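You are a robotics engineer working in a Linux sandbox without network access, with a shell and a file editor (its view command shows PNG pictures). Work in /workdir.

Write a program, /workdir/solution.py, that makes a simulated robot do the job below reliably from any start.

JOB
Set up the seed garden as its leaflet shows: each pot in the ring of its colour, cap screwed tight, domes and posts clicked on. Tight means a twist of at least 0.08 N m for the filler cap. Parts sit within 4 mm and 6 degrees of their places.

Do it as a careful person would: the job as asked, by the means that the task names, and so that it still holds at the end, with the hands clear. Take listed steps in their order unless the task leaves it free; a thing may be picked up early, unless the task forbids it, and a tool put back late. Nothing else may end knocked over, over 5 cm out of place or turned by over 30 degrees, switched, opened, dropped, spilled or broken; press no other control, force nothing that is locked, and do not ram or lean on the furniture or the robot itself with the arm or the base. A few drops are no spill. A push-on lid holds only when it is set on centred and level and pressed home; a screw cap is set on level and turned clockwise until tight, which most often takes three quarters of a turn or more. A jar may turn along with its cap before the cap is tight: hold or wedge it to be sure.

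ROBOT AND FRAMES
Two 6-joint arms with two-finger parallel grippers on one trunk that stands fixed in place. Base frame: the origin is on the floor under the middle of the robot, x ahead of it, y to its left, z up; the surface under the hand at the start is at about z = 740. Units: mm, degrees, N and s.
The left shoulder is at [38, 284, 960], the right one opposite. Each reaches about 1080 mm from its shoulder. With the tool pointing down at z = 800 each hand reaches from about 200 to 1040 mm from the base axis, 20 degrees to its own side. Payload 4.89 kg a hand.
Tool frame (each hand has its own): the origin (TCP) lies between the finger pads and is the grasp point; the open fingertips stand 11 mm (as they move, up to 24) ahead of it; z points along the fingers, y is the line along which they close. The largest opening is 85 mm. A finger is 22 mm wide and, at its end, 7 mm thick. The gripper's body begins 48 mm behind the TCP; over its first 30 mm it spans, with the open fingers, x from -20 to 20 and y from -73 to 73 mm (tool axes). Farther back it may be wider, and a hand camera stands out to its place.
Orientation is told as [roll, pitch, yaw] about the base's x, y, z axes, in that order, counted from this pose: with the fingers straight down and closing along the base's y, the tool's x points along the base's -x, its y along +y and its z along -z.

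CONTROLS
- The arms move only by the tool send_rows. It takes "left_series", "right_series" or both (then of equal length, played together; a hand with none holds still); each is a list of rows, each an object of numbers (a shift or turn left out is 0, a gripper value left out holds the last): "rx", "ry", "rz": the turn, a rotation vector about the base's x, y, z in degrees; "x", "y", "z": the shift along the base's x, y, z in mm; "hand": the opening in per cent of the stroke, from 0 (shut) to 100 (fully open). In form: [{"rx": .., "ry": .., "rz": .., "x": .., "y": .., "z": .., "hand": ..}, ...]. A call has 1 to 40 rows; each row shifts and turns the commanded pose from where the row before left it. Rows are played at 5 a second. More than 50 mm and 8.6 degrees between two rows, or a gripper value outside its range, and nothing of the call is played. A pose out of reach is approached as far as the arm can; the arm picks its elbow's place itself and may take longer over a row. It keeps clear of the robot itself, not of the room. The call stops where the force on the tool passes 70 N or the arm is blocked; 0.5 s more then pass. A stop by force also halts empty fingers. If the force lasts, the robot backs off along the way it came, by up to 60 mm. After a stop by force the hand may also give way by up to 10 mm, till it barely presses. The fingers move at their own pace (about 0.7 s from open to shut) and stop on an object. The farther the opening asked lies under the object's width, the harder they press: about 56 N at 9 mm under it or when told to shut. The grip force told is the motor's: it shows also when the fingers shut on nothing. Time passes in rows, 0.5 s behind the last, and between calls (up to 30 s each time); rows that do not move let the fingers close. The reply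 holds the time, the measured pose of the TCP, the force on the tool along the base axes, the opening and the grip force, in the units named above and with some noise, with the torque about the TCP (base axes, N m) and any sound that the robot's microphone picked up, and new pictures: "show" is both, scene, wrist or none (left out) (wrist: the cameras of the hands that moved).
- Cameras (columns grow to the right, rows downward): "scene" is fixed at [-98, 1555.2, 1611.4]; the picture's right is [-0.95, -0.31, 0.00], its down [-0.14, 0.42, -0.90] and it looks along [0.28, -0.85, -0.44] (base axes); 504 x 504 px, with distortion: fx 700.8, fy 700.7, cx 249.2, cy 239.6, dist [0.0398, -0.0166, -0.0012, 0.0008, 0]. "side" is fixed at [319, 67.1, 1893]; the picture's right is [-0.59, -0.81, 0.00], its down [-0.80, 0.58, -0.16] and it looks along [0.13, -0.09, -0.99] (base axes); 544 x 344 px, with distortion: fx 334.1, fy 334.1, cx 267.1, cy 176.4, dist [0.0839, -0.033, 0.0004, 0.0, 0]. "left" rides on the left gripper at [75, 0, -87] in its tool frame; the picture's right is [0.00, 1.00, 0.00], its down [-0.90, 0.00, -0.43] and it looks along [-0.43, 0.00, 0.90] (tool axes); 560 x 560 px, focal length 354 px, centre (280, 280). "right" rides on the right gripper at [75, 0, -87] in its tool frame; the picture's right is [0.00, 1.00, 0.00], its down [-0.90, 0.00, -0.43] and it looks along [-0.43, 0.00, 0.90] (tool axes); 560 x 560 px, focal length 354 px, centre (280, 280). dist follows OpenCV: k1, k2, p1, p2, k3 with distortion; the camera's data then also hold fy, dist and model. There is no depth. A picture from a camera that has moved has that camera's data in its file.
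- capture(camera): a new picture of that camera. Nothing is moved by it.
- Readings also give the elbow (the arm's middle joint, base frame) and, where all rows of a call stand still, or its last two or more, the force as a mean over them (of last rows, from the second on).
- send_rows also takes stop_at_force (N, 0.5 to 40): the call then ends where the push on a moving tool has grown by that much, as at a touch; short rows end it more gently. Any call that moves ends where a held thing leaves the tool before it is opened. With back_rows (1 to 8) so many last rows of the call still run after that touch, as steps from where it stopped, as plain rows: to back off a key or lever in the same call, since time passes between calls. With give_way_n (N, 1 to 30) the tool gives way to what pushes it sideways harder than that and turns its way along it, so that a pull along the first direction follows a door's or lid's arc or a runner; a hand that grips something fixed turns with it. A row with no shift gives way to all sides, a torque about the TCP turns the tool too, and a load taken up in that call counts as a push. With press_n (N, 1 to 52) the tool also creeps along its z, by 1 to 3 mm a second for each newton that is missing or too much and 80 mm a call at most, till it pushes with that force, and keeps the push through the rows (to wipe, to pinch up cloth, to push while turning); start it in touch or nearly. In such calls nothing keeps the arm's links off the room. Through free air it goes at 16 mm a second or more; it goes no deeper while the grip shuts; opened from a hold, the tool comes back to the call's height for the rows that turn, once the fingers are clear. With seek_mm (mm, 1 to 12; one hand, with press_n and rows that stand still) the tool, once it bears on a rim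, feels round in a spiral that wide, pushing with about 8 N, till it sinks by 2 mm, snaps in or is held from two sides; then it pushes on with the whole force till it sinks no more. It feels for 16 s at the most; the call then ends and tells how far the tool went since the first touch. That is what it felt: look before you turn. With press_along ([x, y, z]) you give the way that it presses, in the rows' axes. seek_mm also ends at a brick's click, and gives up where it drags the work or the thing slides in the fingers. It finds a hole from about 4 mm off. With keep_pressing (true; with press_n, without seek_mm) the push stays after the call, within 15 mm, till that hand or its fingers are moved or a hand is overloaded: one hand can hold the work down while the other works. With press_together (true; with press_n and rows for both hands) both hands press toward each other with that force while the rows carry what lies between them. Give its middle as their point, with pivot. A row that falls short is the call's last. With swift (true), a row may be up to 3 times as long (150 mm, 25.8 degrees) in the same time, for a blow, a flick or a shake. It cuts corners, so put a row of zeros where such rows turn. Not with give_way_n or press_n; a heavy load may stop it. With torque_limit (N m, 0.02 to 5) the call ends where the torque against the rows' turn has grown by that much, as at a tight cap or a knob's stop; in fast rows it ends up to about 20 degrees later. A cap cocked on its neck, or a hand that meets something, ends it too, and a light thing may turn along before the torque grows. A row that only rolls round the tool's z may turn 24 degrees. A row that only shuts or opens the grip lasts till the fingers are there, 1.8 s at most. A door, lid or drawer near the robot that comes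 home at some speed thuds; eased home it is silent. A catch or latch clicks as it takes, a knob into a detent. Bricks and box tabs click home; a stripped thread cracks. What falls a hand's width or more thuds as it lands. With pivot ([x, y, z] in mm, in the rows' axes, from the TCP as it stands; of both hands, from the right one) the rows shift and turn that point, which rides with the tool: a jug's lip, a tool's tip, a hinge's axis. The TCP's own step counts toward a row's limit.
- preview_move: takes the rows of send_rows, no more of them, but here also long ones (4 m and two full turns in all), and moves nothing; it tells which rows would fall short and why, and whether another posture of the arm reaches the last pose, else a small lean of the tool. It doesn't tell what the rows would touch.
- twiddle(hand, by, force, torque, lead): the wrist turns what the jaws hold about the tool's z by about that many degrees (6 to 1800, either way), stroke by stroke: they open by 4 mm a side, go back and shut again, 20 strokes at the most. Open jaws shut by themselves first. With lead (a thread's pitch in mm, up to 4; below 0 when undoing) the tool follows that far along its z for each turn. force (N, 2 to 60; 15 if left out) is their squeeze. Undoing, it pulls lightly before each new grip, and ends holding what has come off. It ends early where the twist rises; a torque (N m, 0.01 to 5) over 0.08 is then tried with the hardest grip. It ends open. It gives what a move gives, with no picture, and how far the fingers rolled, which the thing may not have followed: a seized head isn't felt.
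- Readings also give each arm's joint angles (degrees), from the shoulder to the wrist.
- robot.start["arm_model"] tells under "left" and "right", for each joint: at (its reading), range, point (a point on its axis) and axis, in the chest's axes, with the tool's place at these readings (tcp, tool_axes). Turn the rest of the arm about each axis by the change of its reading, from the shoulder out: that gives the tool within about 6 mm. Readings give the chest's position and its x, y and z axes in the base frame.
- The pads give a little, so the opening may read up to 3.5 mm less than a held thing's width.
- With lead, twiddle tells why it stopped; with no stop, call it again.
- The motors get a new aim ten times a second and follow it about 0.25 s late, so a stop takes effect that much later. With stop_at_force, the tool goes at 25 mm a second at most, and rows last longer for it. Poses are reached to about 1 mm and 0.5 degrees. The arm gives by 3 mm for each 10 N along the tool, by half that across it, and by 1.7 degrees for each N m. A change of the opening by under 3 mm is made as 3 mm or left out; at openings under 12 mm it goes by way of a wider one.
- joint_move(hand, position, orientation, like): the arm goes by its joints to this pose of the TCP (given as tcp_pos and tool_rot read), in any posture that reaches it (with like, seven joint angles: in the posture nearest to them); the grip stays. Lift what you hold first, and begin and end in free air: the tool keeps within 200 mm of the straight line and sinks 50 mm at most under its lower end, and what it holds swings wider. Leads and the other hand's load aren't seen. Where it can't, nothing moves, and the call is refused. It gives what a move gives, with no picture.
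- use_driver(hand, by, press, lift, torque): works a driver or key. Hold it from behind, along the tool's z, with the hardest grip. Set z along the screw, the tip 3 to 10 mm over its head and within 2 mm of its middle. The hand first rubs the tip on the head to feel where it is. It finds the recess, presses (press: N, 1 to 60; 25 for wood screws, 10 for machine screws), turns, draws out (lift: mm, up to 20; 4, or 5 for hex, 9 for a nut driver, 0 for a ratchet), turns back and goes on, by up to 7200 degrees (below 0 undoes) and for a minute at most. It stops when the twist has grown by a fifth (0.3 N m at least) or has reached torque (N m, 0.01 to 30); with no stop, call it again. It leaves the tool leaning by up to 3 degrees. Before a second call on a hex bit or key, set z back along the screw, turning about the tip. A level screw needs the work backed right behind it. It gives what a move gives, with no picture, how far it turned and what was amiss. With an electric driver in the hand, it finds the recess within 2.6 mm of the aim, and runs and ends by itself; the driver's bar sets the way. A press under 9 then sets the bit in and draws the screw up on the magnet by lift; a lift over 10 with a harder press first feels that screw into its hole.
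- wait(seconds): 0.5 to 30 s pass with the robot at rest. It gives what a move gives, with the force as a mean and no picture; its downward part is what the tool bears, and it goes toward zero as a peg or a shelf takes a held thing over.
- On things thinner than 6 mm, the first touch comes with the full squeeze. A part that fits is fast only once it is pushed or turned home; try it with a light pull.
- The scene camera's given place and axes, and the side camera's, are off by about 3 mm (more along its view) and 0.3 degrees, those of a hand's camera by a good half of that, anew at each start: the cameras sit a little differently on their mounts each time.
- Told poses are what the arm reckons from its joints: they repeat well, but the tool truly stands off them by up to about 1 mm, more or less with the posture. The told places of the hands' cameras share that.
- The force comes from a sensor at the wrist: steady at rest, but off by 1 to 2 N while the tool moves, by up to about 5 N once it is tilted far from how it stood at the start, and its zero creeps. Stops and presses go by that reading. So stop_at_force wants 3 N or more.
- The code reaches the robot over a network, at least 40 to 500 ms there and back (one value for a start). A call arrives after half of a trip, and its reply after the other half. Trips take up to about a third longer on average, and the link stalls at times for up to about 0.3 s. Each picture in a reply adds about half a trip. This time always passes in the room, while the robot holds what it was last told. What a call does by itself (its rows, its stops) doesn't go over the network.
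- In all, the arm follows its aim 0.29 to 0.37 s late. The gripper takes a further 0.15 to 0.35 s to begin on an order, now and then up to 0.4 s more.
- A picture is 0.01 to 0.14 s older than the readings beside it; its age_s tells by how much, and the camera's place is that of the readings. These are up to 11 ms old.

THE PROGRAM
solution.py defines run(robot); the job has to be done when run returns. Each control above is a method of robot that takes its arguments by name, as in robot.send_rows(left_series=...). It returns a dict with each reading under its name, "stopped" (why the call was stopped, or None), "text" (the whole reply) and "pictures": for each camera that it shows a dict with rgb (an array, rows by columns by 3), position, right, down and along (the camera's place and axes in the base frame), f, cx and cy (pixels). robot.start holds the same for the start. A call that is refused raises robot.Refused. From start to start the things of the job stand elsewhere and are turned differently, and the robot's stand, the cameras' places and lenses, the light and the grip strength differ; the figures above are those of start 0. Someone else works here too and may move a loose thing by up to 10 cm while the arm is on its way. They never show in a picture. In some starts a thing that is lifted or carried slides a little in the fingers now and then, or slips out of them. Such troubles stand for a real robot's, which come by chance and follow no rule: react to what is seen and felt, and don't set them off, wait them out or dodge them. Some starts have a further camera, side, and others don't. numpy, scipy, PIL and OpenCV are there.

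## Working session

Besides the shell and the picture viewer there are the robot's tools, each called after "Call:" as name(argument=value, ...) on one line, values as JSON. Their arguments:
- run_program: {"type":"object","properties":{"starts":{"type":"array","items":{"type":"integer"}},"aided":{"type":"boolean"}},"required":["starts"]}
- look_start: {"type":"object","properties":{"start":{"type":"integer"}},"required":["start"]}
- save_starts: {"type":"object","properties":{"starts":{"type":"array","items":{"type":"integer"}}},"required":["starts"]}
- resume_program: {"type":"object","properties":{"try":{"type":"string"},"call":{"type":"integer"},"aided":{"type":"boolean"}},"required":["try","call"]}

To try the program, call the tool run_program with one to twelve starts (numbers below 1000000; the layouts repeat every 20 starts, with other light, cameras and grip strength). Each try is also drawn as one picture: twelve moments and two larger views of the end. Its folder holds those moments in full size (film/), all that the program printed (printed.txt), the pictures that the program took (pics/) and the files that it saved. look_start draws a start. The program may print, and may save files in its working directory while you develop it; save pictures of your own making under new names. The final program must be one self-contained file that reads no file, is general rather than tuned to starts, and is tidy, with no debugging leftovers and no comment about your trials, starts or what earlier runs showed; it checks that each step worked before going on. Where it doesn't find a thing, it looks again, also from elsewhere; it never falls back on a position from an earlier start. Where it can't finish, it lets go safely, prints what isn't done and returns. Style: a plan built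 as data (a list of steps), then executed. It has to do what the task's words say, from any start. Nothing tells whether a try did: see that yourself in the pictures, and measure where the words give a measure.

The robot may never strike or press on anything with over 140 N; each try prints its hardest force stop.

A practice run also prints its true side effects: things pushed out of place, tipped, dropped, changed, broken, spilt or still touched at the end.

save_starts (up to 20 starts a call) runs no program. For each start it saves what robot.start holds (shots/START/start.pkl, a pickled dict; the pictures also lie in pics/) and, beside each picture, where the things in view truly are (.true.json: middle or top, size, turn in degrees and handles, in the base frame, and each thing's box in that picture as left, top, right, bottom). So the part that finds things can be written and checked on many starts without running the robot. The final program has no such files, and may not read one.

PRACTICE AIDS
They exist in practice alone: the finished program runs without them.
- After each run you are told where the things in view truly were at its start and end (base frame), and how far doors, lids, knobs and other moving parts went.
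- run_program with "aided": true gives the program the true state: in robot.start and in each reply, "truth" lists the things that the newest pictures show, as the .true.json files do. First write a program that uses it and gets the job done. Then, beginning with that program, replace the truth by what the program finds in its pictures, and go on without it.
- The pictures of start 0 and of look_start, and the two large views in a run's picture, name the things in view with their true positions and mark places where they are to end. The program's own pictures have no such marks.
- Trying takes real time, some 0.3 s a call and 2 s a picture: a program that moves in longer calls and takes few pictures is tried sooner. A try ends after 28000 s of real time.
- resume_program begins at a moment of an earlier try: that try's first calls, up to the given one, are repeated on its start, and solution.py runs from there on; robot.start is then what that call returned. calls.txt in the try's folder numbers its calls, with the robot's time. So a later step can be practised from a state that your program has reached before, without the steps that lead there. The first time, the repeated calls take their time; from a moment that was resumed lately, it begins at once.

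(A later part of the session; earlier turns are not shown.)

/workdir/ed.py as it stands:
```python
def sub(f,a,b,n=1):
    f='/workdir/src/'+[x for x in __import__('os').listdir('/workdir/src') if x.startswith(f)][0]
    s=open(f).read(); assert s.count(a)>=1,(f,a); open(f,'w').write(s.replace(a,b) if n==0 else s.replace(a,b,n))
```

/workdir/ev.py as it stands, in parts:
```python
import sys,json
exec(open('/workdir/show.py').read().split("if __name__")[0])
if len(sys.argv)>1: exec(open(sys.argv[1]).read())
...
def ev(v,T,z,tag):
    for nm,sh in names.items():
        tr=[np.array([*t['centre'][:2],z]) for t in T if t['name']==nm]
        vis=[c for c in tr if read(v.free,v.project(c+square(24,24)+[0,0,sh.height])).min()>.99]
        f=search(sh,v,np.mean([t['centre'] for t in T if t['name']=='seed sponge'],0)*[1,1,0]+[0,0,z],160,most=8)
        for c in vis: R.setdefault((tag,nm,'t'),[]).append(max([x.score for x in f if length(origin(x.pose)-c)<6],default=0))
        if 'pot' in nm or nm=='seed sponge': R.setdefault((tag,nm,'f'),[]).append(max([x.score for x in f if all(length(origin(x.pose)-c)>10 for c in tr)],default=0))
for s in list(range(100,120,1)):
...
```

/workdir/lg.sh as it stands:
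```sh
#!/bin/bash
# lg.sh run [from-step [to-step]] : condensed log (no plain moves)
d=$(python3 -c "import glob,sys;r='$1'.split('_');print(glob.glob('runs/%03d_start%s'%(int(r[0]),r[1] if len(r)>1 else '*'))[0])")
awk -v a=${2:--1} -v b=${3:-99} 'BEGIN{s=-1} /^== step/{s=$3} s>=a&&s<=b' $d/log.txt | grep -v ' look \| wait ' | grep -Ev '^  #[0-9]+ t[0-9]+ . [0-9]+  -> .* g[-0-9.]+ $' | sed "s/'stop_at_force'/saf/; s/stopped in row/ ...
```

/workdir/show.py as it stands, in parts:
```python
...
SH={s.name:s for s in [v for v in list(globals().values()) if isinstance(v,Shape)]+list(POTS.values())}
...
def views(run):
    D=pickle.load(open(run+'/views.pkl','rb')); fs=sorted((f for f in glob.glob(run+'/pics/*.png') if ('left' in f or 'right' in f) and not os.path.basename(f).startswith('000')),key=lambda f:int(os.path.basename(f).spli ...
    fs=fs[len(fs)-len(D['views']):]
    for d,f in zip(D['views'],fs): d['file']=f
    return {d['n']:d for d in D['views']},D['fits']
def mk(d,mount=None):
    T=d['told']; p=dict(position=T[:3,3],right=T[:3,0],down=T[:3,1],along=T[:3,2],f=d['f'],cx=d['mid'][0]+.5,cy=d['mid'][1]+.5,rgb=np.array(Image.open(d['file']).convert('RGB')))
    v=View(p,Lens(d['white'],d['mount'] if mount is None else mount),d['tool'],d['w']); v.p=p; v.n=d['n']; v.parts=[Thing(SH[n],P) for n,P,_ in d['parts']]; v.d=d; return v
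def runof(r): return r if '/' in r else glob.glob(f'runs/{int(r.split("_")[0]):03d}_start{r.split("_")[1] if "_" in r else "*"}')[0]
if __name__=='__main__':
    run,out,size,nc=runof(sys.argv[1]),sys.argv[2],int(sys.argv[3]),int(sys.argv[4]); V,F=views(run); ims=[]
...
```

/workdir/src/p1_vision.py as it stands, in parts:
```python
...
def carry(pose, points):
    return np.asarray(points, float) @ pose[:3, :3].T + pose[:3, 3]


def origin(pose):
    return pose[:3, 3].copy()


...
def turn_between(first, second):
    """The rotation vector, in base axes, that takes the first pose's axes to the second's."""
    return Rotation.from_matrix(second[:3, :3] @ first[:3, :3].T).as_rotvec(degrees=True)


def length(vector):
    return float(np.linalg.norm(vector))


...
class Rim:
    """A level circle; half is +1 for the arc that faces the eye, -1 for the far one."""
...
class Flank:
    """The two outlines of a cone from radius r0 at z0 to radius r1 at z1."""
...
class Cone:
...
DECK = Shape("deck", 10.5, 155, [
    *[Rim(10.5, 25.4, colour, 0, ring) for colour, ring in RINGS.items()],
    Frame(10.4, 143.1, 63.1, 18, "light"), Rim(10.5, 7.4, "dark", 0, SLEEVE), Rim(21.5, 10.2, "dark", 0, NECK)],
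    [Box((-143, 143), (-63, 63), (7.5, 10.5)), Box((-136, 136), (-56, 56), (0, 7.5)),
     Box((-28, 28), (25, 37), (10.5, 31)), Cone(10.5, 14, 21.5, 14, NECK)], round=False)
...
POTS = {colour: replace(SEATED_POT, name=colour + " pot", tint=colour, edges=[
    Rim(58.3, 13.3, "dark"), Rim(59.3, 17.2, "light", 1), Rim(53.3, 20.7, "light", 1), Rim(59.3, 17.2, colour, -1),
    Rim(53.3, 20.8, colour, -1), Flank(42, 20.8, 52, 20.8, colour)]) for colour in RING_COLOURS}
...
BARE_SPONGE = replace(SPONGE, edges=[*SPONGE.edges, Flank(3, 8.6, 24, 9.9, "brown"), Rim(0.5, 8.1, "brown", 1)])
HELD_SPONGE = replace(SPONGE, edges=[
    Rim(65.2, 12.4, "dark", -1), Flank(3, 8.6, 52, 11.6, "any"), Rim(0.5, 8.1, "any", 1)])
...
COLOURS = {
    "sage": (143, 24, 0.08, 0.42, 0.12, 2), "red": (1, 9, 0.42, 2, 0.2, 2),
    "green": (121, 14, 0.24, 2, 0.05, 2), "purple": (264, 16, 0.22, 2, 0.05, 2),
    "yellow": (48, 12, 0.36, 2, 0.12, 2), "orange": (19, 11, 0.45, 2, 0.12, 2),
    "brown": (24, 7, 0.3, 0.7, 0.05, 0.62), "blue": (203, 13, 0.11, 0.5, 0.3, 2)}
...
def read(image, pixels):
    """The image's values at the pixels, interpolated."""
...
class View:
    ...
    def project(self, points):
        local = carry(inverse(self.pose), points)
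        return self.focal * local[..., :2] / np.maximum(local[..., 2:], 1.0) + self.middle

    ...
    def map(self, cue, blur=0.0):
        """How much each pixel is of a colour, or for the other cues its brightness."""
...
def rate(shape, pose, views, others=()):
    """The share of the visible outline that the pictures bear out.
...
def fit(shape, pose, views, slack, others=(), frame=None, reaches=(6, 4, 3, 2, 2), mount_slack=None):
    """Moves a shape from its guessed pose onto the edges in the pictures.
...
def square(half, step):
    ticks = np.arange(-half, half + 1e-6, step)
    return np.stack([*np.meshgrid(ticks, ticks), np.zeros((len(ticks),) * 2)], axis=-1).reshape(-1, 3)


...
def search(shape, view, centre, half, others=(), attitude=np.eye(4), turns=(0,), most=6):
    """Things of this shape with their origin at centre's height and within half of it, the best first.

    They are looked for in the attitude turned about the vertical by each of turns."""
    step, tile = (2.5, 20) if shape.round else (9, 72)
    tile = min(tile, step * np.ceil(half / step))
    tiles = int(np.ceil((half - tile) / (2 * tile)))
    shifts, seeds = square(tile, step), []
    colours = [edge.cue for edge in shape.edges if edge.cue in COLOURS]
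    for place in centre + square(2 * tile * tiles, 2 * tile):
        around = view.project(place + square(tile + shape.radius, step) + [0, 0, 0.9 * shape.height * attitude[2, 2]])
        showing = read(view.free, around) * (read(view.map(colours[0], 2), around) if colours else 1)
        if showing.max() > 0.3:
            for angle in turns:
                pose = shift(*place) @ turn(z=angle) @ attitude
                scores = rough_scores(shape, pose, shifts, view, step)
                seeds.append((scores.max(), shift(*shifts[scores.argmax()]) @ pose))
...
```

```bash
cd /workdir && paste /tmp/old.txt <(sed 's/^([^)]*)/ => /' /tmp/new.txt)
```

```text
('s3', 'green net pot', 'f') 4 [0.2  0.16 0.16] 0.16	 =>  4 [0.13 0.   0.  ] 0.0
('s3', 'green net pot', 't') 4 [0.39 0.61 0.68 0.76] 0.65	 =>  4 [0.68 0.7  0.74 0.76] 0.72
('s3', 'orange net pot', 'f') 4 [0.25 0.23 0.22] 0.22	 =>  4 [0.23 0.2  0.  ] 0.1
('s3', 'orange net pot', 't') 4 [0.3  0.4  0.41 0.64] 0.4	 =>  4 [0.62 0.64 0.68 0.72] 0.66
('s3', 'purple net pot', 'f') 4 [0.27 0.21 0.15] 0.18	 =>  4 [0.15 0.12 0.12] 0.12
('s3', 'purple net pot', 't') 3 [0.67 0.74 0.77] 0.74	 =>  3 [0.67 0.73 0.74] 0.73
('s3', 'seed sponge', 'f') 4 [0.35 0.3  0.23] 0.27	 =>  4 [0.34 0.28 0.23] 0.26
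('s3', 'seed sponge', 't') 14 [0.46 0.69 0.7  0.83] 0.87	 =>  14 [0.3  0.54 0.57 0.69] 0.83
('s3', 'sprouting dome', 't') 11 [0.15 0.26 0.27 0.3 ] 0.45	 =>  11 [0.21 0.24 0.27 0.31] 0.39
('s3', 'yellow net pot', 'f') 4 [0.6  0.25 0.25] 0.25	 =>  4 [0.27 0.17 0.  ] 0.08
('s3', 'yellow net pot', 't') 4 [0.34 0.4  0.43 0.51] 0.42	 =>  4 [0.54 0.66 0.68 0.75] 0.67
(1, 'green net pot', 'f') 20 [0.25 0.24 0.22] 0.18	 =>  20 [0.16 0.15 0.15] 0.0
(1, 'green net pot', 't') 6 [0.75 0.76 0.79 0.84] 0.81	 =>  6 [0.75 0.76 0.79 0.84] 0.81
(1, 'orange net pot', 'f') 20 [0.25 0.25 0.25] 0.23	 =>  20 [0.25 0.23 0.2 ] 0.0
(1, 'orange net pot', 't') 2 [0.74 0.83] 0.78	 =>  2 [0.76 0.83] 0.8
(1, 'purple net pot', 'f') 20 [0.24 0.   0.  ] 0.0	 =>  20 [0.15 0.   0.  ] 0.0
(1, 'purple net pot', 't') 1 [0.76] 0.76	 =>  1 [0.76] 0.76
(1, 'seed sponge', 'f') 20 [0.34 0.32 0.3 ] 0.25	 =>  20 [0.33 0.32 0.31] 0.25
(1, 'seed sponge', 't') 33 [0.8  0.81 0.82 0.83] 0.91	 =>  33 [0.8  0.81 0.82 0.83] 0.91
(1, 'sprouting dome', 't') 16 [0.52 0.77 0.89 0.9 ] 0.97	 =>  16 [0.41 0.42 0.58 0.89] 0.97
(1, 'yellow net pot', 'f') 20 [0.84 0.8  0.79] 0.25	 =>  20 [0.25 0.25 0.23] 0.17
(1, 'yellow net pot', 't') 9 [0.54 0.82 0.84 0.84] 0.86	 =>  9 [0.82 0.84 0.85 0.85] 0.86
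(1.6, 'green net pot', 'f') 20 [0.3  0.27 0.25] 0.22	 =>  20 [0.2  0.14 0.06] 0.0
(1.6, 'green net pot', 't') 6 [0.58 0.62 0.71 0.76] 0.74	 =>  6 [0.76 0.79 0.83 0.86] 0.84
(1.6, 'orange net pot', 'f') 20 [0.29 0.28 0.28] 0.25	 =>  20 [0.32 0.29 0.29] 0.23
(1.6, 'orange net pot', 't') 2 [0.28 0.44] 0.36	 =>  2 [0.72 0.76] 0.74
(1.6, 'purple net pot', 'f') 20 [0.18 0.   0.  ] 0.0	 =>  20 [0.18 0.   0.  ] 0.0
(1.6, 'purple net pot', 't') 1 [0.76] 0.76	 =>  1 [0.76] 0.76
(1.6, 'seed sponge', 'f') 20 [0.43 0.41 0.37] 0.29	 =>  20 [0.44 0.37 0.37] 0.27
(1.6, 'seed sponge', 't') 33 [0.57 0.58 0.6  0.6 ] 0.81	 =>  33 [0.53 0.54 0.56 0.56] 0.76
(1.6, 'sprouting dome', 't') 16 [0.   0.   0.   0.17] 0.45	 =>  16 [0.  0.  0.  0.2] 0.4
(1.6, 'yellow net pot', 'f') 20 [0.84 0.81 0.8 ] 0.32	 =>  20 [0.41 0.29 0.28] 0.22
(1.6, 'yellow net pot', 't') 9 [0.25 0.26 0.29 0.36] 0.43	 =>  9 [0.35 0.68 0.73 0.77] 0.79
```

```bash
cd /workdir && cat > /tmp/va.py <<'E'
DOME = replace(DOME, tint="blue", edges=[Rim(26, 20, "light", -1), Flank(2, 20.6, 24, 20.5, "light"), Rim(0.5, 20.7, "light", 1)])
COLOURS["blue"]=(203, 15, 0.08, 0.5, 0.3, 2)
COLOURS["brown"]=(24, 7, 0.27, 0.75, 0.05, 0.74)
E
cat > /tmp/vb.py <<'E'
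DOME = replace(DOME, tint="blue", edges=[Rim(26, 20, "any", -1), Flank(2, 20.6, 24, 20.5, "any"), Rim(0.5, 20.7, "any", 1)])
COLOURS["blue"]=(203, 15, 0.08, 0.5, 0.3, 2)
COLOURS["brown"]=(23, 8, 0.25, 0.75, 0.05, 0.85)
SPONGE = replace(SPONGE, tint="brown", edges=[Rim(65.2, 12.4, "any", -1), Rim(65.2, 12.4, "light", 1), *2*[Rim(65.4, 2.8, "dark")], Flank(26, 10, 63, 12.3, "any")])
E
sed -i "s/^names=.*/names={'seed sponge':SPONGE,'sprouting dome':DOME}/; s/if 'pot' in nm or nm=='seed sponge': R/if nm=='sprouting dome': tr+=[2*tr[-1]-tr[-2]]+[a-(tr[1]-tr[0])*k for a in tr[:1] for k in (1,-1,-2,-3)] if len(tr)>1 else []\n        if len(tr)>2: R/" ev.py
sed -i 's/    colours = \[edge.cue for edge in shape.edges if edge.cue in COLOURS\]/    colours = [cue for cue in [shape.tint] + [edge.cue for edge in shape.edges] if cue in COLOURS]/' src/p1_vision.py
(python3 ev.py /tmp/va.py > /tmp/old.txt & python3 ev.py /tmp/vb.py > /tmp/new.txt; wait);paste /tmp/old.txt <(sed 's/^([^)]*)/ => /' /tmp/new.txt)
```

```text
('s3', 'seed sponge', 'f') 4 [0.32 0.3  0.23] 0.26	 =>  4 [0. 0. 0.] 0.0
('s3', 'seed sponge', 't') 14 [0.82 0.84 0.84 0.86] 0.89	 =>  14 [0.88 0.88 0.89 0.89] 0.92
('s3', 'sprouting dome', 'f') 4 [0. 0. 0.] 0.0	 =>  4 [0. 0. 0.] 0.0
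('s3', 'sprouting dome', 't') 11 [0.83 0.85 0.85 0.88] 0.96	 =>  11 [0.83 0.85 0.85 0.88] 0.96
(1, 'seed sponge', 'f') 20 [0.35 0.32 0.31] 0.27	 =>  20 [0.51 0.44 0.44] 0.36
(1, 'seed sponge', 't') 33 [0.77 0.79 0.79 0.82] 0.9	 =>  33 [0.87 0.88 0.89 0.92] 0.94
(1, 'sprouting dome', 'f') 20 [0.54 0.3  0.25] 0.0	 =>  20 [0.44 0.43 0.41] 0.0
(1, 'sprouting dome', 't') 16 [0.97 0.99 1.   1.  ] 1.0	 =>  16 [0.97 0.99 1.   1.  ] 1.0
(1.6, 'seed sponge', 'f') 20 [0.4  0.39 0.38] 0.32	 =>  20 [0.55 0.53 0.5 ] 0.44
(1.6, 'seed sponge', 't') 33 [0.67 0.68 0.69 0.72] 0.89	 =>  33 [0.87 0.88 0.89 0.92] 0.95
(1.6, 'sprouting dome', 'f') 20 [0.35 0.29 0.26] 0.0	 =>  20 [0.49 0.48 0.42] 0.0
(1.6, 'sprouting dome', 't') 16 [0.   0.97 0.99 0.99] 1.0	 =>  16 [0.   0.97 0.99 0.99] 1.0
```

```bash
cd /workdir && python3 - <<'E'
from ed import sub
sub('p1','''"brown": (24, 7, 0.3, 0.7, 0.05, 0.62), "blue": (203, 13, 0.11, 0.5, 0.3, 2)}''','''"brown": (23, 8, 0.25, 0.75, 0.05, 0.85), "blue": (203, 18, 0.07, 0.5, 0.15, 2)}''')
sub('p1','''    Rim(65.2, 12.4, "brown", -1), Rim(65.2, 12.4, "light", 1), Rim(65.4, 2.8, "dark"), Flank(26, 10, 63, 12.3, "brown")],
    [Cone(0, 8.4, 65.2, 12.4)])
BARE_SPONGE = replace(SPONGE, edges=[*SPONGE.edges, Flank(3, 8.6, 24, 9.9, "brown"), Rim(0.5, 8.1, "brown", 1)])
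HELD_SPONGE = replace(SPONGE, edges=[''','''    Rim(65.2, 12.4, "any", -1), Rim(65.2, 12.4, "light", 1), *2 * [Rim(65.4, 2.8, "dark")],
    Flank(26, 10, 63, 12.3, "any")],
    [Cone(0, 8.4, 65.2, 12.4)], tint="brown")
HELD_SPONGE = replace(SPONGE, edges=[''')
sub('p1','''    Rim(26, 20, "blue", -1), Flank(2, 20.6, 24, 20.5, "blue"), Rim(0.5, 20.7, "blue", 1)],
    [Cone(0, 20.5, 26, 20.3), Cone(26, 20, 30, 8)])''','''    Rim(26, 20, "any", -1), Flank(2, 20.6, 24, 20.5, "any"), Rim(0.5, 20.7, "any", 1)],
    [Cone(0, 20.5, 26, 20.3), Cone(26, 20, 30, 8)], tint="blue")''')
sub('p1','''BARE_POTS = {colour: replace(pot, tint=None, edges=[
    *pot.edges, Flank(3, 12.5, 40, 15.9, colour), Rim(0.3, 12.1, colour, 1)]) for colour, pot in POTS.items()}''','''BARE_POTS = {colour: replace(pot, edges=[*pot.edges, Flank(3, 12.5, 40, 15.9, colour), Rim(0.3, 12.1, colour, 1)])
             for colour, pot in POTS.items()}''')
sub('p1','''        middle = view.project(carry(pose, [0, 0, 0.8 * shape.height]) + square(9, 3))
        if shape.tint and read(view.map(shape.tint), middle).mean() < 0.4:
            return 0.0
''','''        middle = view.project(carry(pose, [0, 0, 0.85 * shape.height]) + square(9, 3))
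        showing = read(view.free, middle)
        if shape.tint and showing @ read(view.map(shape.tint), middle) < 0.35 * showing.sum():
            return 0.0
''')
E
cat > re.py_ <<'E'
import sys
exec(open('/workdir/show.py').read().split("if __name__")[0])
R={}
for r in sys.argv[2:]:
    V,F=views(runof(r)); C={}
    for ns,sn,pose,sc,m in F:
        if not any(k in sn for k in sys.argv[1].split(',')) or V[ns[0]]['step']<0: continue
        vs=[C.setdefault(n,None) or mk(V[n],m) for n in ns]; sh=SH[sn]
        held=V[ns[0]]['load'] and length(origin(pose)-origin(V[ns[0]]['tool']))<120 and pose[2,3]>800
        if held and sn=='HELD_SPONGE': sh=replace(sh,flat=(V[ns[0]]['w']+.5)/24.8)
        oth=[] if held else [p for p in vs[0].parts if p.shape.solids is not sh.solids or length(origin(p.pose)-origin(pose))>25]
        t=fit(sh,pose,vs,(2,2,1.5*bool(held or len(ns)>1),0,0,0),oth,reaches=(5,4,3,2,2))
        st='held' if held else 'loose' if pose[2,3]<760 else 'seated'
        R.setdefault((sn.split('[')[0],st,len(ns)),[]).append((t.score,sc,length(origin(t.pose)-origin(pose)),r,ns[0]))
for k in sorted(R):
    a=sorted(R[k]); print(k,len(a),'new',[round(x[0],2) for x in a[:3]],round(np.median([x[0] for x in a]),2),'old',round(min(x[1] for x in a),2),round(np.median([x[1] for x in a]),2),'shift',np.round(np.percentile([x[2] for x in a],[50,100]),1),a[0][3:])
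E
mv re.py_ rescore.py; python3 rescore.py DOME,SPONGE,POT 15_4 15_5
```

```text
('BARE_POTS', 'held', 1) 16 new [0.0, 0.46, 0.51] 0.66 old 0.47 0.66 shift [0.1 0.3] ('15_5', 153)
('DOME', 'held', 1) 16 new [0.44, 0.58, 0.64] 0.76 old 0.41 0.74 shift [0.1 0.2] ('15_4', 294)
('DOME', 'loose', 1) 8 new [0.97, 0.97, 0.97] 0.99 old 0.67 0.86 shift [0.  0.1] ('15_4', 262)
('DOME', 'loose', 2) 8 new [0.95, 0.95, 0.97] 0.97 old 0.69 0.88 shift [0.3 0.5] ('15_4', 334)
('DOME', 'seated', 1) 8 new [0.66, 0.67, 0.71] 0.76 old 0.54 0.86 shift [0.1 0.6] ('15_4', 357)
('DOME', 'seated', 2) 8 new [0.64, 0.69, 0.7] 0.76 old 0.49 0.62 shift [0.3 0.9] ('15_4', 283)
('HELD_SPONGE', 'held', 1) 16 new [0.83, 0.87, 0.88] 0.92 old 0.84 0.91 shift [0.3 0.7] ('15_4', 216)
('POTS', 'loose', 1) 8 new [0.64, 0.69, 0.7] 0.72 old 0.63 0.73 shift [0. 0.] ('15_4', 153)
('POTS', 'loose', 2) 8 new [0.69, 0.71, 0.73] 0.75 old 0.71 0.73 shift [0.7 1.3] ('15_4', 117)
('SEATED_POT', 'seated', 1) 24 new [0.47, 0.53, 0.56] 0.82 old 0.48 0.82 shift [0.  0.7] ('15_5', 244)
('SEATED_POT', 'seated', 2) 8 new [0.62, 0.65, 0.67] 0.68 old 0.62 0.68 shift [0.1 0.5] ('15_4', 186)
('SPONGE', 'loose', 1) 8 new [0.86, 0.89, 0.89] 0.9 old 0.78 0.86 shift [0.1 0.2] ('15_4', 207)
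('SPONGE', 'loose', 2) 8 new [0.79, 0.82, 0.83] 0.85 old 0.72 0.79 shift [0.6 1.5] ('15_4', 207)
('SPONGE', 'seated', 1) 8 new [0.76, 0.8, 0.85] 0.87 old 0.45 0.84 shift [0.1 0.1] ('15_4', 223)
('SPONGE', 'seated', 2) 8 new [0.77, 0.79, 0.8] 0.84 old 0.63 0.74 shift [0.2 0.5] ('15_4', 223)
```

```bash
cd /workdir && python3 - <<'E'
exec(open('/workdir/show.py').read().split("if __name__")[0])
for r in ('14_2','15_2','15_4','15_5'):
    V,F=views(runof(r))
    for ns,sn,pose,sc,m in F:
        if len(ns)==5:
            vs=[mk(V[n],m) for n in ns]; oth=[p for p in vs[0].parts if p.shape.name!='deck']
            print(r,ns[0],V[ns[0]]['side'],[round(rate(DECK,pose,[v],oth),2) for v in vs],np.round(origin(m),1),np.round(turn_between(np.eye(4),m),2),[np.round(origin(fit(DECK,pose,[v],(3,3,0,0,0,2),oth).pose)-origin(pose),1)[:2].tolist() for v in vs])
E
grep -h " load \(float\|post\|cap\|dome\|.* pot\)" runs/01[45]*/log.txt | awk 'NR%2==0' | sed 's/.*load \([a-z]*\).* h\([-0-9.]*\) .*in hand \(\[[^]]*\]\).*/\1 \2 \3/' | tr '\n' ';'; sed -n 136,147p runs/015_start4/log.txt | grep -v look | cut -c1-120
```

```text
14_2 14 left [1.0, 1.0, 1.0, 0.98, 1.0] [-0.2 -0.3 -0.5] [-0.04  0.05 -0.09] [[0.0, -0.0], [-0.1, 0.0], [0.0, -0.0], [0.2, -0.0], [-0.1, 0.1]]
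14_2 80 right [1.0, 1.0, 0.98, 0.99, 0.98] [0.6 1.  0.2] [-0.04  0.08  0.11] [[-0.0, -0.1], [0.1, 0.1], [-0.0, 0.1], [-0.0, 0.2], [-0.0, -0.1]]
15_2 14 left [1.0, 1.0, 1.0, 0.99, 1.0] [-0.3  0.3 -0.3] [0.09 0.06 0.  ] [[-0.0, -0.0], [0.0, -0.0], [0.0, 0.1], [0.1, -0.0], [-0.1, 0.0]]
15_4 30 left [1.0, 0.99, 1.0, 0.99, 1.0] [ 1.4 -0.2  2.3] [-0.03  0.08 -0.23] [[-0.0, 0.0], [0.1, 0.0], [-0.0, 0.0], [0.1, 0.0], [-0.0, -0.0]]
15_4 97 right [0.95, 0.74, 0.95, 0.96, 0.97] [-0.2  0.7 -0.6] [-0.1   0.16 -0.09] [[-0.0, 0.0], [0.1, -0.1], [0.0, 0.0], [0.1, -0.2], [-0.0, 0.1]]
15_4 107 right [0.96, 0.84, 0.94, 0.96, 0.98] [-0.1  0.6 -0.2] [-0.04  0.15 -0.24] [[-0.0, 0.0], [0.1, -0.0], [-0.1, 0.0], [0.1, -0.0], [-0.0, 0.0]]
15_5 14 left [1.0, 0.99, 1.0, 0.97, 1.0] [-2.9 -0.8  0.6] [-0.15  0.19 -0.35] [[-0.0, 0.0], [0.0, 0.0], [-0.1, -0.1], [-0.0, 0.1], [0.1, -0.0]]
15_5 79 right [0.99, 0.99, 0.99, 0.99, 0.99] [-1.3 -0.6  0. ] [-0.08 -0.   -0.18] [[-0.1, 0.1], [0.1, -0.2], [0.0, 0.0], [0.1, -0.2], [-0.1, 0.1]]
float -1.5 [1.4 1.3 70.8];float -0.5 [0.8 1.1 71.4];cap 44.7 [-2.0 1.8 26.4];orange 1.9 [-0.1 -0.7 66.4];yellow -43.2 [0.2 1.4 65.9];purple -58.0 [0.7 1.1 66.5];green -43.4 [0.0 0.9 66.0];float -0.5 [1.9 0.9 70.6];cap 44.5 [-2.1 1.7 26.1];float 0.8 [1.2 -1.2 72.6];cap -44.8 [-1.0 -0.9 26.8];orange -0.6 [0.1 0.9 66.3];yellow -45.9 [0.6 0.5 66.0];purple -45.7 [-0.5 -0.0 66.4];green 44.5 [-0.7 1.0 66.4];dome -76.0 [0.3 0.1 25.4];dome 44.0 [-3.0 1.1 31.6];dome 44.1 [-0.4 0.8 27.1];dome 44.6 [0.3 1.2 26.2];post 59.0 [0.9 -0.3 110.0];post 59.1 [1.4 -0.7 110.0];float -1.4 [2.0 0.7 71.3];cap 43.6 [-1.0 1.1 26.5];orange 28.5 [-0.2 -0.7 65.9];yellow 133.8 [2.0 0.1 66.3];purple -46.3 [-0.1 0.8 65.9];green 44.0 [0.5 -1.2 66.3];dome -121.3 [-0.4 1.0 25.9];dome -121.3 [0.0 1.1 26.0];dome -61.5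 [0.8 0.6 25.4];dome -46.1 [0.8 0.3 25.7];post 58.9 [-0.5 0.7 109.8];post 58.7 [-0.7 0.8 108.7];  #94 t273 l wait {'seconds': 0.5} -> [564.0 -61.5 948.2] [0.1 0.2 -68.4] F[-0.4 -0.1 -0.3] T[0.010 -0.060 0.000] w49.1 
== step 3 orange pot -> deck  (call 94, real 422s)
  #95 t278 l 16  -> [399.5 519.9 1081.5] [-0.2 -0.1 0.3] F[-1.1 0.4 -0.2] T[0.040 -0.070 0.000] w49.1 g0.1 
  #96 t282 r 16  -> [506.3 81.7 942.1] [0.1 0.4 89.9] F[-0.0 0.4 0.4] T[0.090 -0.050 -0.020] w85.1 g0.0 
  #98 t284 r 6  -> [506.6 -12.5 1055.9] [-0.1 -18.1 90.2] F[-0.1 -0.2 2.2] T[-0.050 -0.020 -0.020] w85.1 g0.1 
  #100 t288 r 14  -> [586.6 42.3 984.6] [-0.1 18.3 0.2] F[-0.6 -0.7 -0.2] T[0.130 -0.100 -0.060] w85.1 g0.0 
  #102 t292 r 15  -> [505.8 96.2 1037.1] [0.2 -20.1 -90.0] F[0.4 -1.1 -1.8] T[0.050 0.080 -0.060] w85.1 g0.0 
  #104 t294 r 5  -> [505.9 3.3 942.5] [-0.1 -0.1 -90.0] F[0.3 0.0 -0.2] T[0.030 0.050 -0.010] w85.1 g0.0 
```

```bash
cd /workdir && W=215 ./lg.sh 15_4 12 12 | sed 's/ T\[[^]]*\]//'; grep -h "  load " runs/015_start[45]/log.txt | sed 's/.*load \([a-z]*\).*\] \([0-9.]*\) \[.*in hand \(.*\)/\1 \2 \3/' | awk 'NR%2==0' | sed 's/ tilt/ t/'
```

```text
== step 12 dome 2 -> yellow pot  (call 284, real 920s)
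  #285 t667 r 19 [61.2] -> [343.7 -332.5 895.8] [0.0 0.0 60.1] F[0.3 -0.2 0.7] w61.2 g0.1 
     follow dome 2 [286] 0.74 [343.4 -333.0 750.8] h-0.0 l0.0 d[0.3 0.1 0.0]  TRUE[1 -0 -1] tilt0
     follow dome 2 [286, 288] 0.74 [343.5 -332.8 750.8] h-0.0 l0.0 d[0.1 0.2 0.0]  TRUE[0 -0 -1] tilt0
  #289 t673 r 12 {saf: 6} -> [343.7 -333.0 776.7] [0.0 0.0 60.1] F[0.0 -0.4 0.8] w61.2 g0.2 
  #290 t675 r 3 [36.7] -> [343.6 -333.0 776.9] [0.0 0.0 60.1] F[-0.2 -0.3 1.0] w40.3 g18.4 
     follow deck [292] 0.82 [515.1 44.3 819.0] h-90.8 l0.0 d[0.7 -0.2 0.0]  TRUE[1 -0 -1] tilt0
     follow yellow pot [292] 0.58 [494.1 10.7 788.5] h-90.8 l0.0 d[-0.8 -0.7 0.0]  TRUE[1 0 -1] tilt0
     load dome 2 [292] 0.82 [523.9 40.6 923.5] h44.0 l0.1 d[-0.5 0.6 0.5] in hand [-0.7 0.8 27.5] [-0.0 -0.2 0.0] TRUE[1 -1 -0] tilt0
     load dome 2 [294] 0.41 [495.6 12.9 875.3] h44.0 l5.9 d[-2.3 0.3 4.2] in hand [-3.0 1.1 31.6] [-0.0 -6.1 0.0] TRUE[0 -2 4] tilt0
  #297 t690 r 12 {saf: 5} -> [495.5 10.8 875.5] [0.0 6.0 44.4] F[-0.1 -0.2 -0.1] w40.3 g18.1 row 12: TOUCH
  #298 t692 r 3 [52.2] -> [495.5 10.8 875.6] [0.0 6.0 44.4] F[-0.1 -0.3 -0.0] w52.4 g0.1 
  #300 t696 r 3 [0.0] -> [494.4 11.3 909.2] [0.1 -0.1 44.4] F[0.3 0.0 0.1] w0.0 g46.3 
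  #301 t698 r 10 {saf: 5} -> [494.7 11.2 897.1] [0.1 -0.1 44.4] F[0.1 -0.3 1.5] w0.0 g47.5 row 9: TOUCH
  #302 t701 r 7 {'press_n': 15, 'press_along': [0, 0, -1]} -> [494.8 11.4 895.5] [0.0 -0.1 44.4] F[-1.8 -1.8 12.7] w0.0 g47.8 heard: snap
  #303 t703 r 3 [52.2] -> [494.3 11.2 907.3] [0.0 -0.3 44.4] F[0.1 -0.0 0.5] w52.7 g0.0 
  #304 t704 r 3 [52.2] -> [494.3 11.3 914.0] [-0.2 0.4 44.4] F[-0.1 -0.2 0.3] w52.7 g0.1 
     follow deck [307] 0.79 [514.9 44.1 819.0] h-90.8 l0.0 d[-0.1 -0.2 0.0]  TRUE[1 -0 -1] tilt0
     sits dome 2 [307, 305] 0.49 [494.8 11.3 841.5] h-90.8 l0.0 d[0.7 0.6 -0.5]  TRUE[1 -0 0] tilt0
     sits dome 2 [307] 0.65 [494.0 10.4 842.0] h-90.8 l0.0 d[-0.1 -0.4 0.0]  TRUE[2 1 -0] tilt0
float 0.89 [1.2 -1.2 72.6] [-0.1 0.1 0.0] TRUE[1 2 -3] t0
deck 0.97 [-0.7 -29.9 47.5] [-0.3 0.2 -0.1] TRUE[-0 2 -1] t1
cap 0.82 [-1.0 -0.9 26.8] [0.1 -0.4 0.0] TRUE[0 1 1] t1
orange 0.62 [0.1 0.9 66.3] [0.2 -0.1 0.0] TRUE[1 -1 -1] t1
yellow 0.77 [0.6 0.5 66.0] [0.1 -0.2 -0.0] TRUE[0 -1 -1] t1
purple 0.75 [-0.5 -0.0 66.4] [0.4 -0.3 -0.0] TRUE[-0 -1 -1] t1
green 0.51 [-0.7 1.0 66.4] [0.2 -0.2 -0.0] TRUE[1 -1 -0] t1
sponge 0.89 [-1.9 0.4 75.9] [0.3 -0.8 -0.0] TRUE[-1 -1 2] t1
sponge 0.84 [-2.0 0.6 75.5] [0.3 -0.8 0.0] TRUE[-1 -0 2] t1
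sponge 0.92 [-1.6 0.4 75.3] [0.0 -0.4 -0.0] TRUE[0 -1 1] t1
sponge 0.90 [-2.4 0.4 74.4] [0.1 -0.6 -0.0] TRUE[-0 -1 1] t1
dome 0.65 [0.3 0.1 25.4] [-0.1 -0.4 -0.0] TRUE[3 -277 -132] t0
dome 0.41 [-3.0 1.1 31.6] [-0.0 -6.1 0.0] TRUE[0 -2 4] t0
dome 0.65 [-0.4 0.8 27.1] [0.1 -0.3 0.0] TRUE[1 -0 -1] t0
dome 0.75 [0.3 1.2 26.2] [0.1 -0.1 0.0] TRUE[1 -0 -1] t0
post 0.78 [0.9 -0.3 110.0] [-0.2 0.0 0.0]
post 0.87 [1.4 -0.7 110.0] [-0.2 -0.3 -0.0]
float 0.88 [2.0 0.7 71.3] [0.1 -0.0 0.0] TRUE[1 -1 -1] t0
deck 0.90 [1.6 -30.5 37.2] [0.1 -0.3 -0.4] TRUE[0 -2 -2] t1
cap 0.69 [-1.0 1.1 26.5] [-0.2 -0.3 -0.0] TRUE[0 -1 0] t0
orange 0.67 [-0.2 -0.7 65.9] [-0.1 -0.7 0.0] TRUE[-1 1 -1] t1
yellow 0.68 [2.0 0.1 66.3] [-0.4 0.1 0.0] TRUE[-1 0 -1] t1
purple 0.67 [-0.1 0.8 65.9] [-0.2 -0.3 0.0] TRUE[-1 0 -1] t1
green 0.54 [0.5 -1.2 66.3] [-0.1 -0.3 -0.0] TRUE[-1 1 -1] t1
sponge 0.97 [-1.1 -0.7 74.9] [0.1 -0.8 0.0] TRUE[-1 1 0] t1
sponge 0.91 [-0.7 -0.1 74.0] [-0.1 -0.4 0.0] TRUE[-1 0 0] t1
sponge 0.88 [-0.9 0.4 73.4] [-0.5 -0.6 -0.0] TRUE[-1 1 -1] t1
sponge 0.95 [-1.5 0.0 74.6] [-0.1 -0.5 0.0] TRUE[-2 1 0] t1
dome 0.73 [-0.4 1.0 25.9] [0.3 -0.4 0.0] TRUE[-0 0 -2] t0
dome 0.67 [0.0 1.1 26.0] [-0.2 -0.2 -0.0] TRUE[-0 -0 -3] t1
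dome 0.78 [0.8 0.6 25.4] [-0.1 -0.2 -0.0] TRUE[-3 -64 -38] t0
dome 0.82 [0.8 0.3 25.7] [-0.1 -0.4 -0.0] TRUE[-0 -0 -2] t0
post 0.88 [-0.5 0.7 109.8] [0.1 -0.3 -0.0]
post 0.87 [-0.7 0.8 108.7] [0.1 -0.5 -0.0]
lamp 0.73 [-33.7 0.5 25.5] [-0.3 -0.3 -0.0] TRUE[1 -0 -1] t0
```

```bash
cd /workdir && awk '/^== step 1 /{s=1} /^== step 2/{s=0} s' runs/015_start4/log.txt | grep -v look | cut -c1-200 | sed -n 7,22p; python3 show.py 15_4 t.png 400 3 294c 292c 307c
```

```text
  #63 t158 l 3 [0.0] -> [449.7 417.6 787.8] [0.3 0.0 0.3] F[-0.9 0.2 1.1] T[-0.030 -0.100 0.040] w12.1 g58.1 
  #64 t164 l 25  -> [534.5 -16.1 1036.9] [0.2 0.0 0.4] F[-0.6 -0.2 -2.1] T[-0.030 -0.050 -0.010] w12.1 g57.7 
     follow tank [65] 0.84 [513.4 42.1 750.8] h-89.5 l0.0 d[-0.4 -0.3 0.0]  TRUE[1 2 -1] tilt0
     load deck [65] 0.88 [534.4 -47.1 993.7] h0.4 l0.2 d[0.4 -0.1 6.2] in hand [0.3 -31.2 43.1] [-0.0 0.1 0.0] TRUE[1 1 -1] tilt0
  #66 t169 l 14  -> [544.9 42.4 917.1] [0.3 0.2 -89.4] F[-0.8 0.1 -1.7] T[-0.030 -0.210 0.030] w12.1 g58.0 
     load deck [67] 0.97 [515.3 41.5 869.5] h-89.3 l0.7 d[-1.0 1.3 4.4] in hand [-0.7 -29.9 47.5] [-0.3 0.2 -0.1] TRUE[-0 2 -1] tilt1
  #68 t171 l 3  -> [543.4 43.9 903.2] [-0.5 -0.1 -89.8] F[-0.6 0.3 -1.7] T[-0.020 -0.160 0.020] w12.1 g58.0 
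  #69 t173 l 3  -> [543.9 43.1 904.7] [-0.5 0.0 -89.8] F[-0.6 0.3 -1.7] T[-0.060 -0.130 0.010] w12.1 g57.8 
  #70 t178 l 22 {'stop_at_force': 5} -> [543.6 43.1 866.6] [-0.4 -0.3 -89.9] F[-0.8 -0.2 -1.3] T[0.020 -0.150 0.010] w12.1 g57.3 stopped in row 22 (left hand): TOUCH
  #71 t180 l 3 [23.0] -> [543.6 43.1 866.3] [-0.4 -0.3 -89.9] F[-0.9 -0.1 0.2] T[-0.020 -0.100 0.020] w23.2 g0.1 
  #72 t181 l 3  -> [543.8 43.3 886.1] [-0.4 -0.3 -89.9] F[-0.9 0.4 0.1] T[-0.120 -0.080 0.010] w23.2 g0.0 
  #74 t184 l 9  -> [514.7 26.1 1071.3] [-0.2 0.0 -89.9] F[-1.2 0.5 0.5] T[-0.030 -0.120 -0.020] w23.2 g0.1 
     sits deck [75, 73] 0.98 [513.6 42.1 818.8] h-89.9 l0.0 d[0.3 -0.0 -0.2]  TRUE[0 1 -1] tilt0
     sits deck [75] 0.97 [513.6 42.1 819.0] h-89.8 l0.0 d[0.2 -0.0 0.0]  TRUE[0 1 -1] tilt0
  #76 t187 l wait {'seconds': 0.5} -> [514.8 26.1 1071.1] [-0.2 0.0 -89.9] F[-0.9 0.6 -0.0] T[-0.040 -0.070 -0.010] w23.2 g0.0 
```

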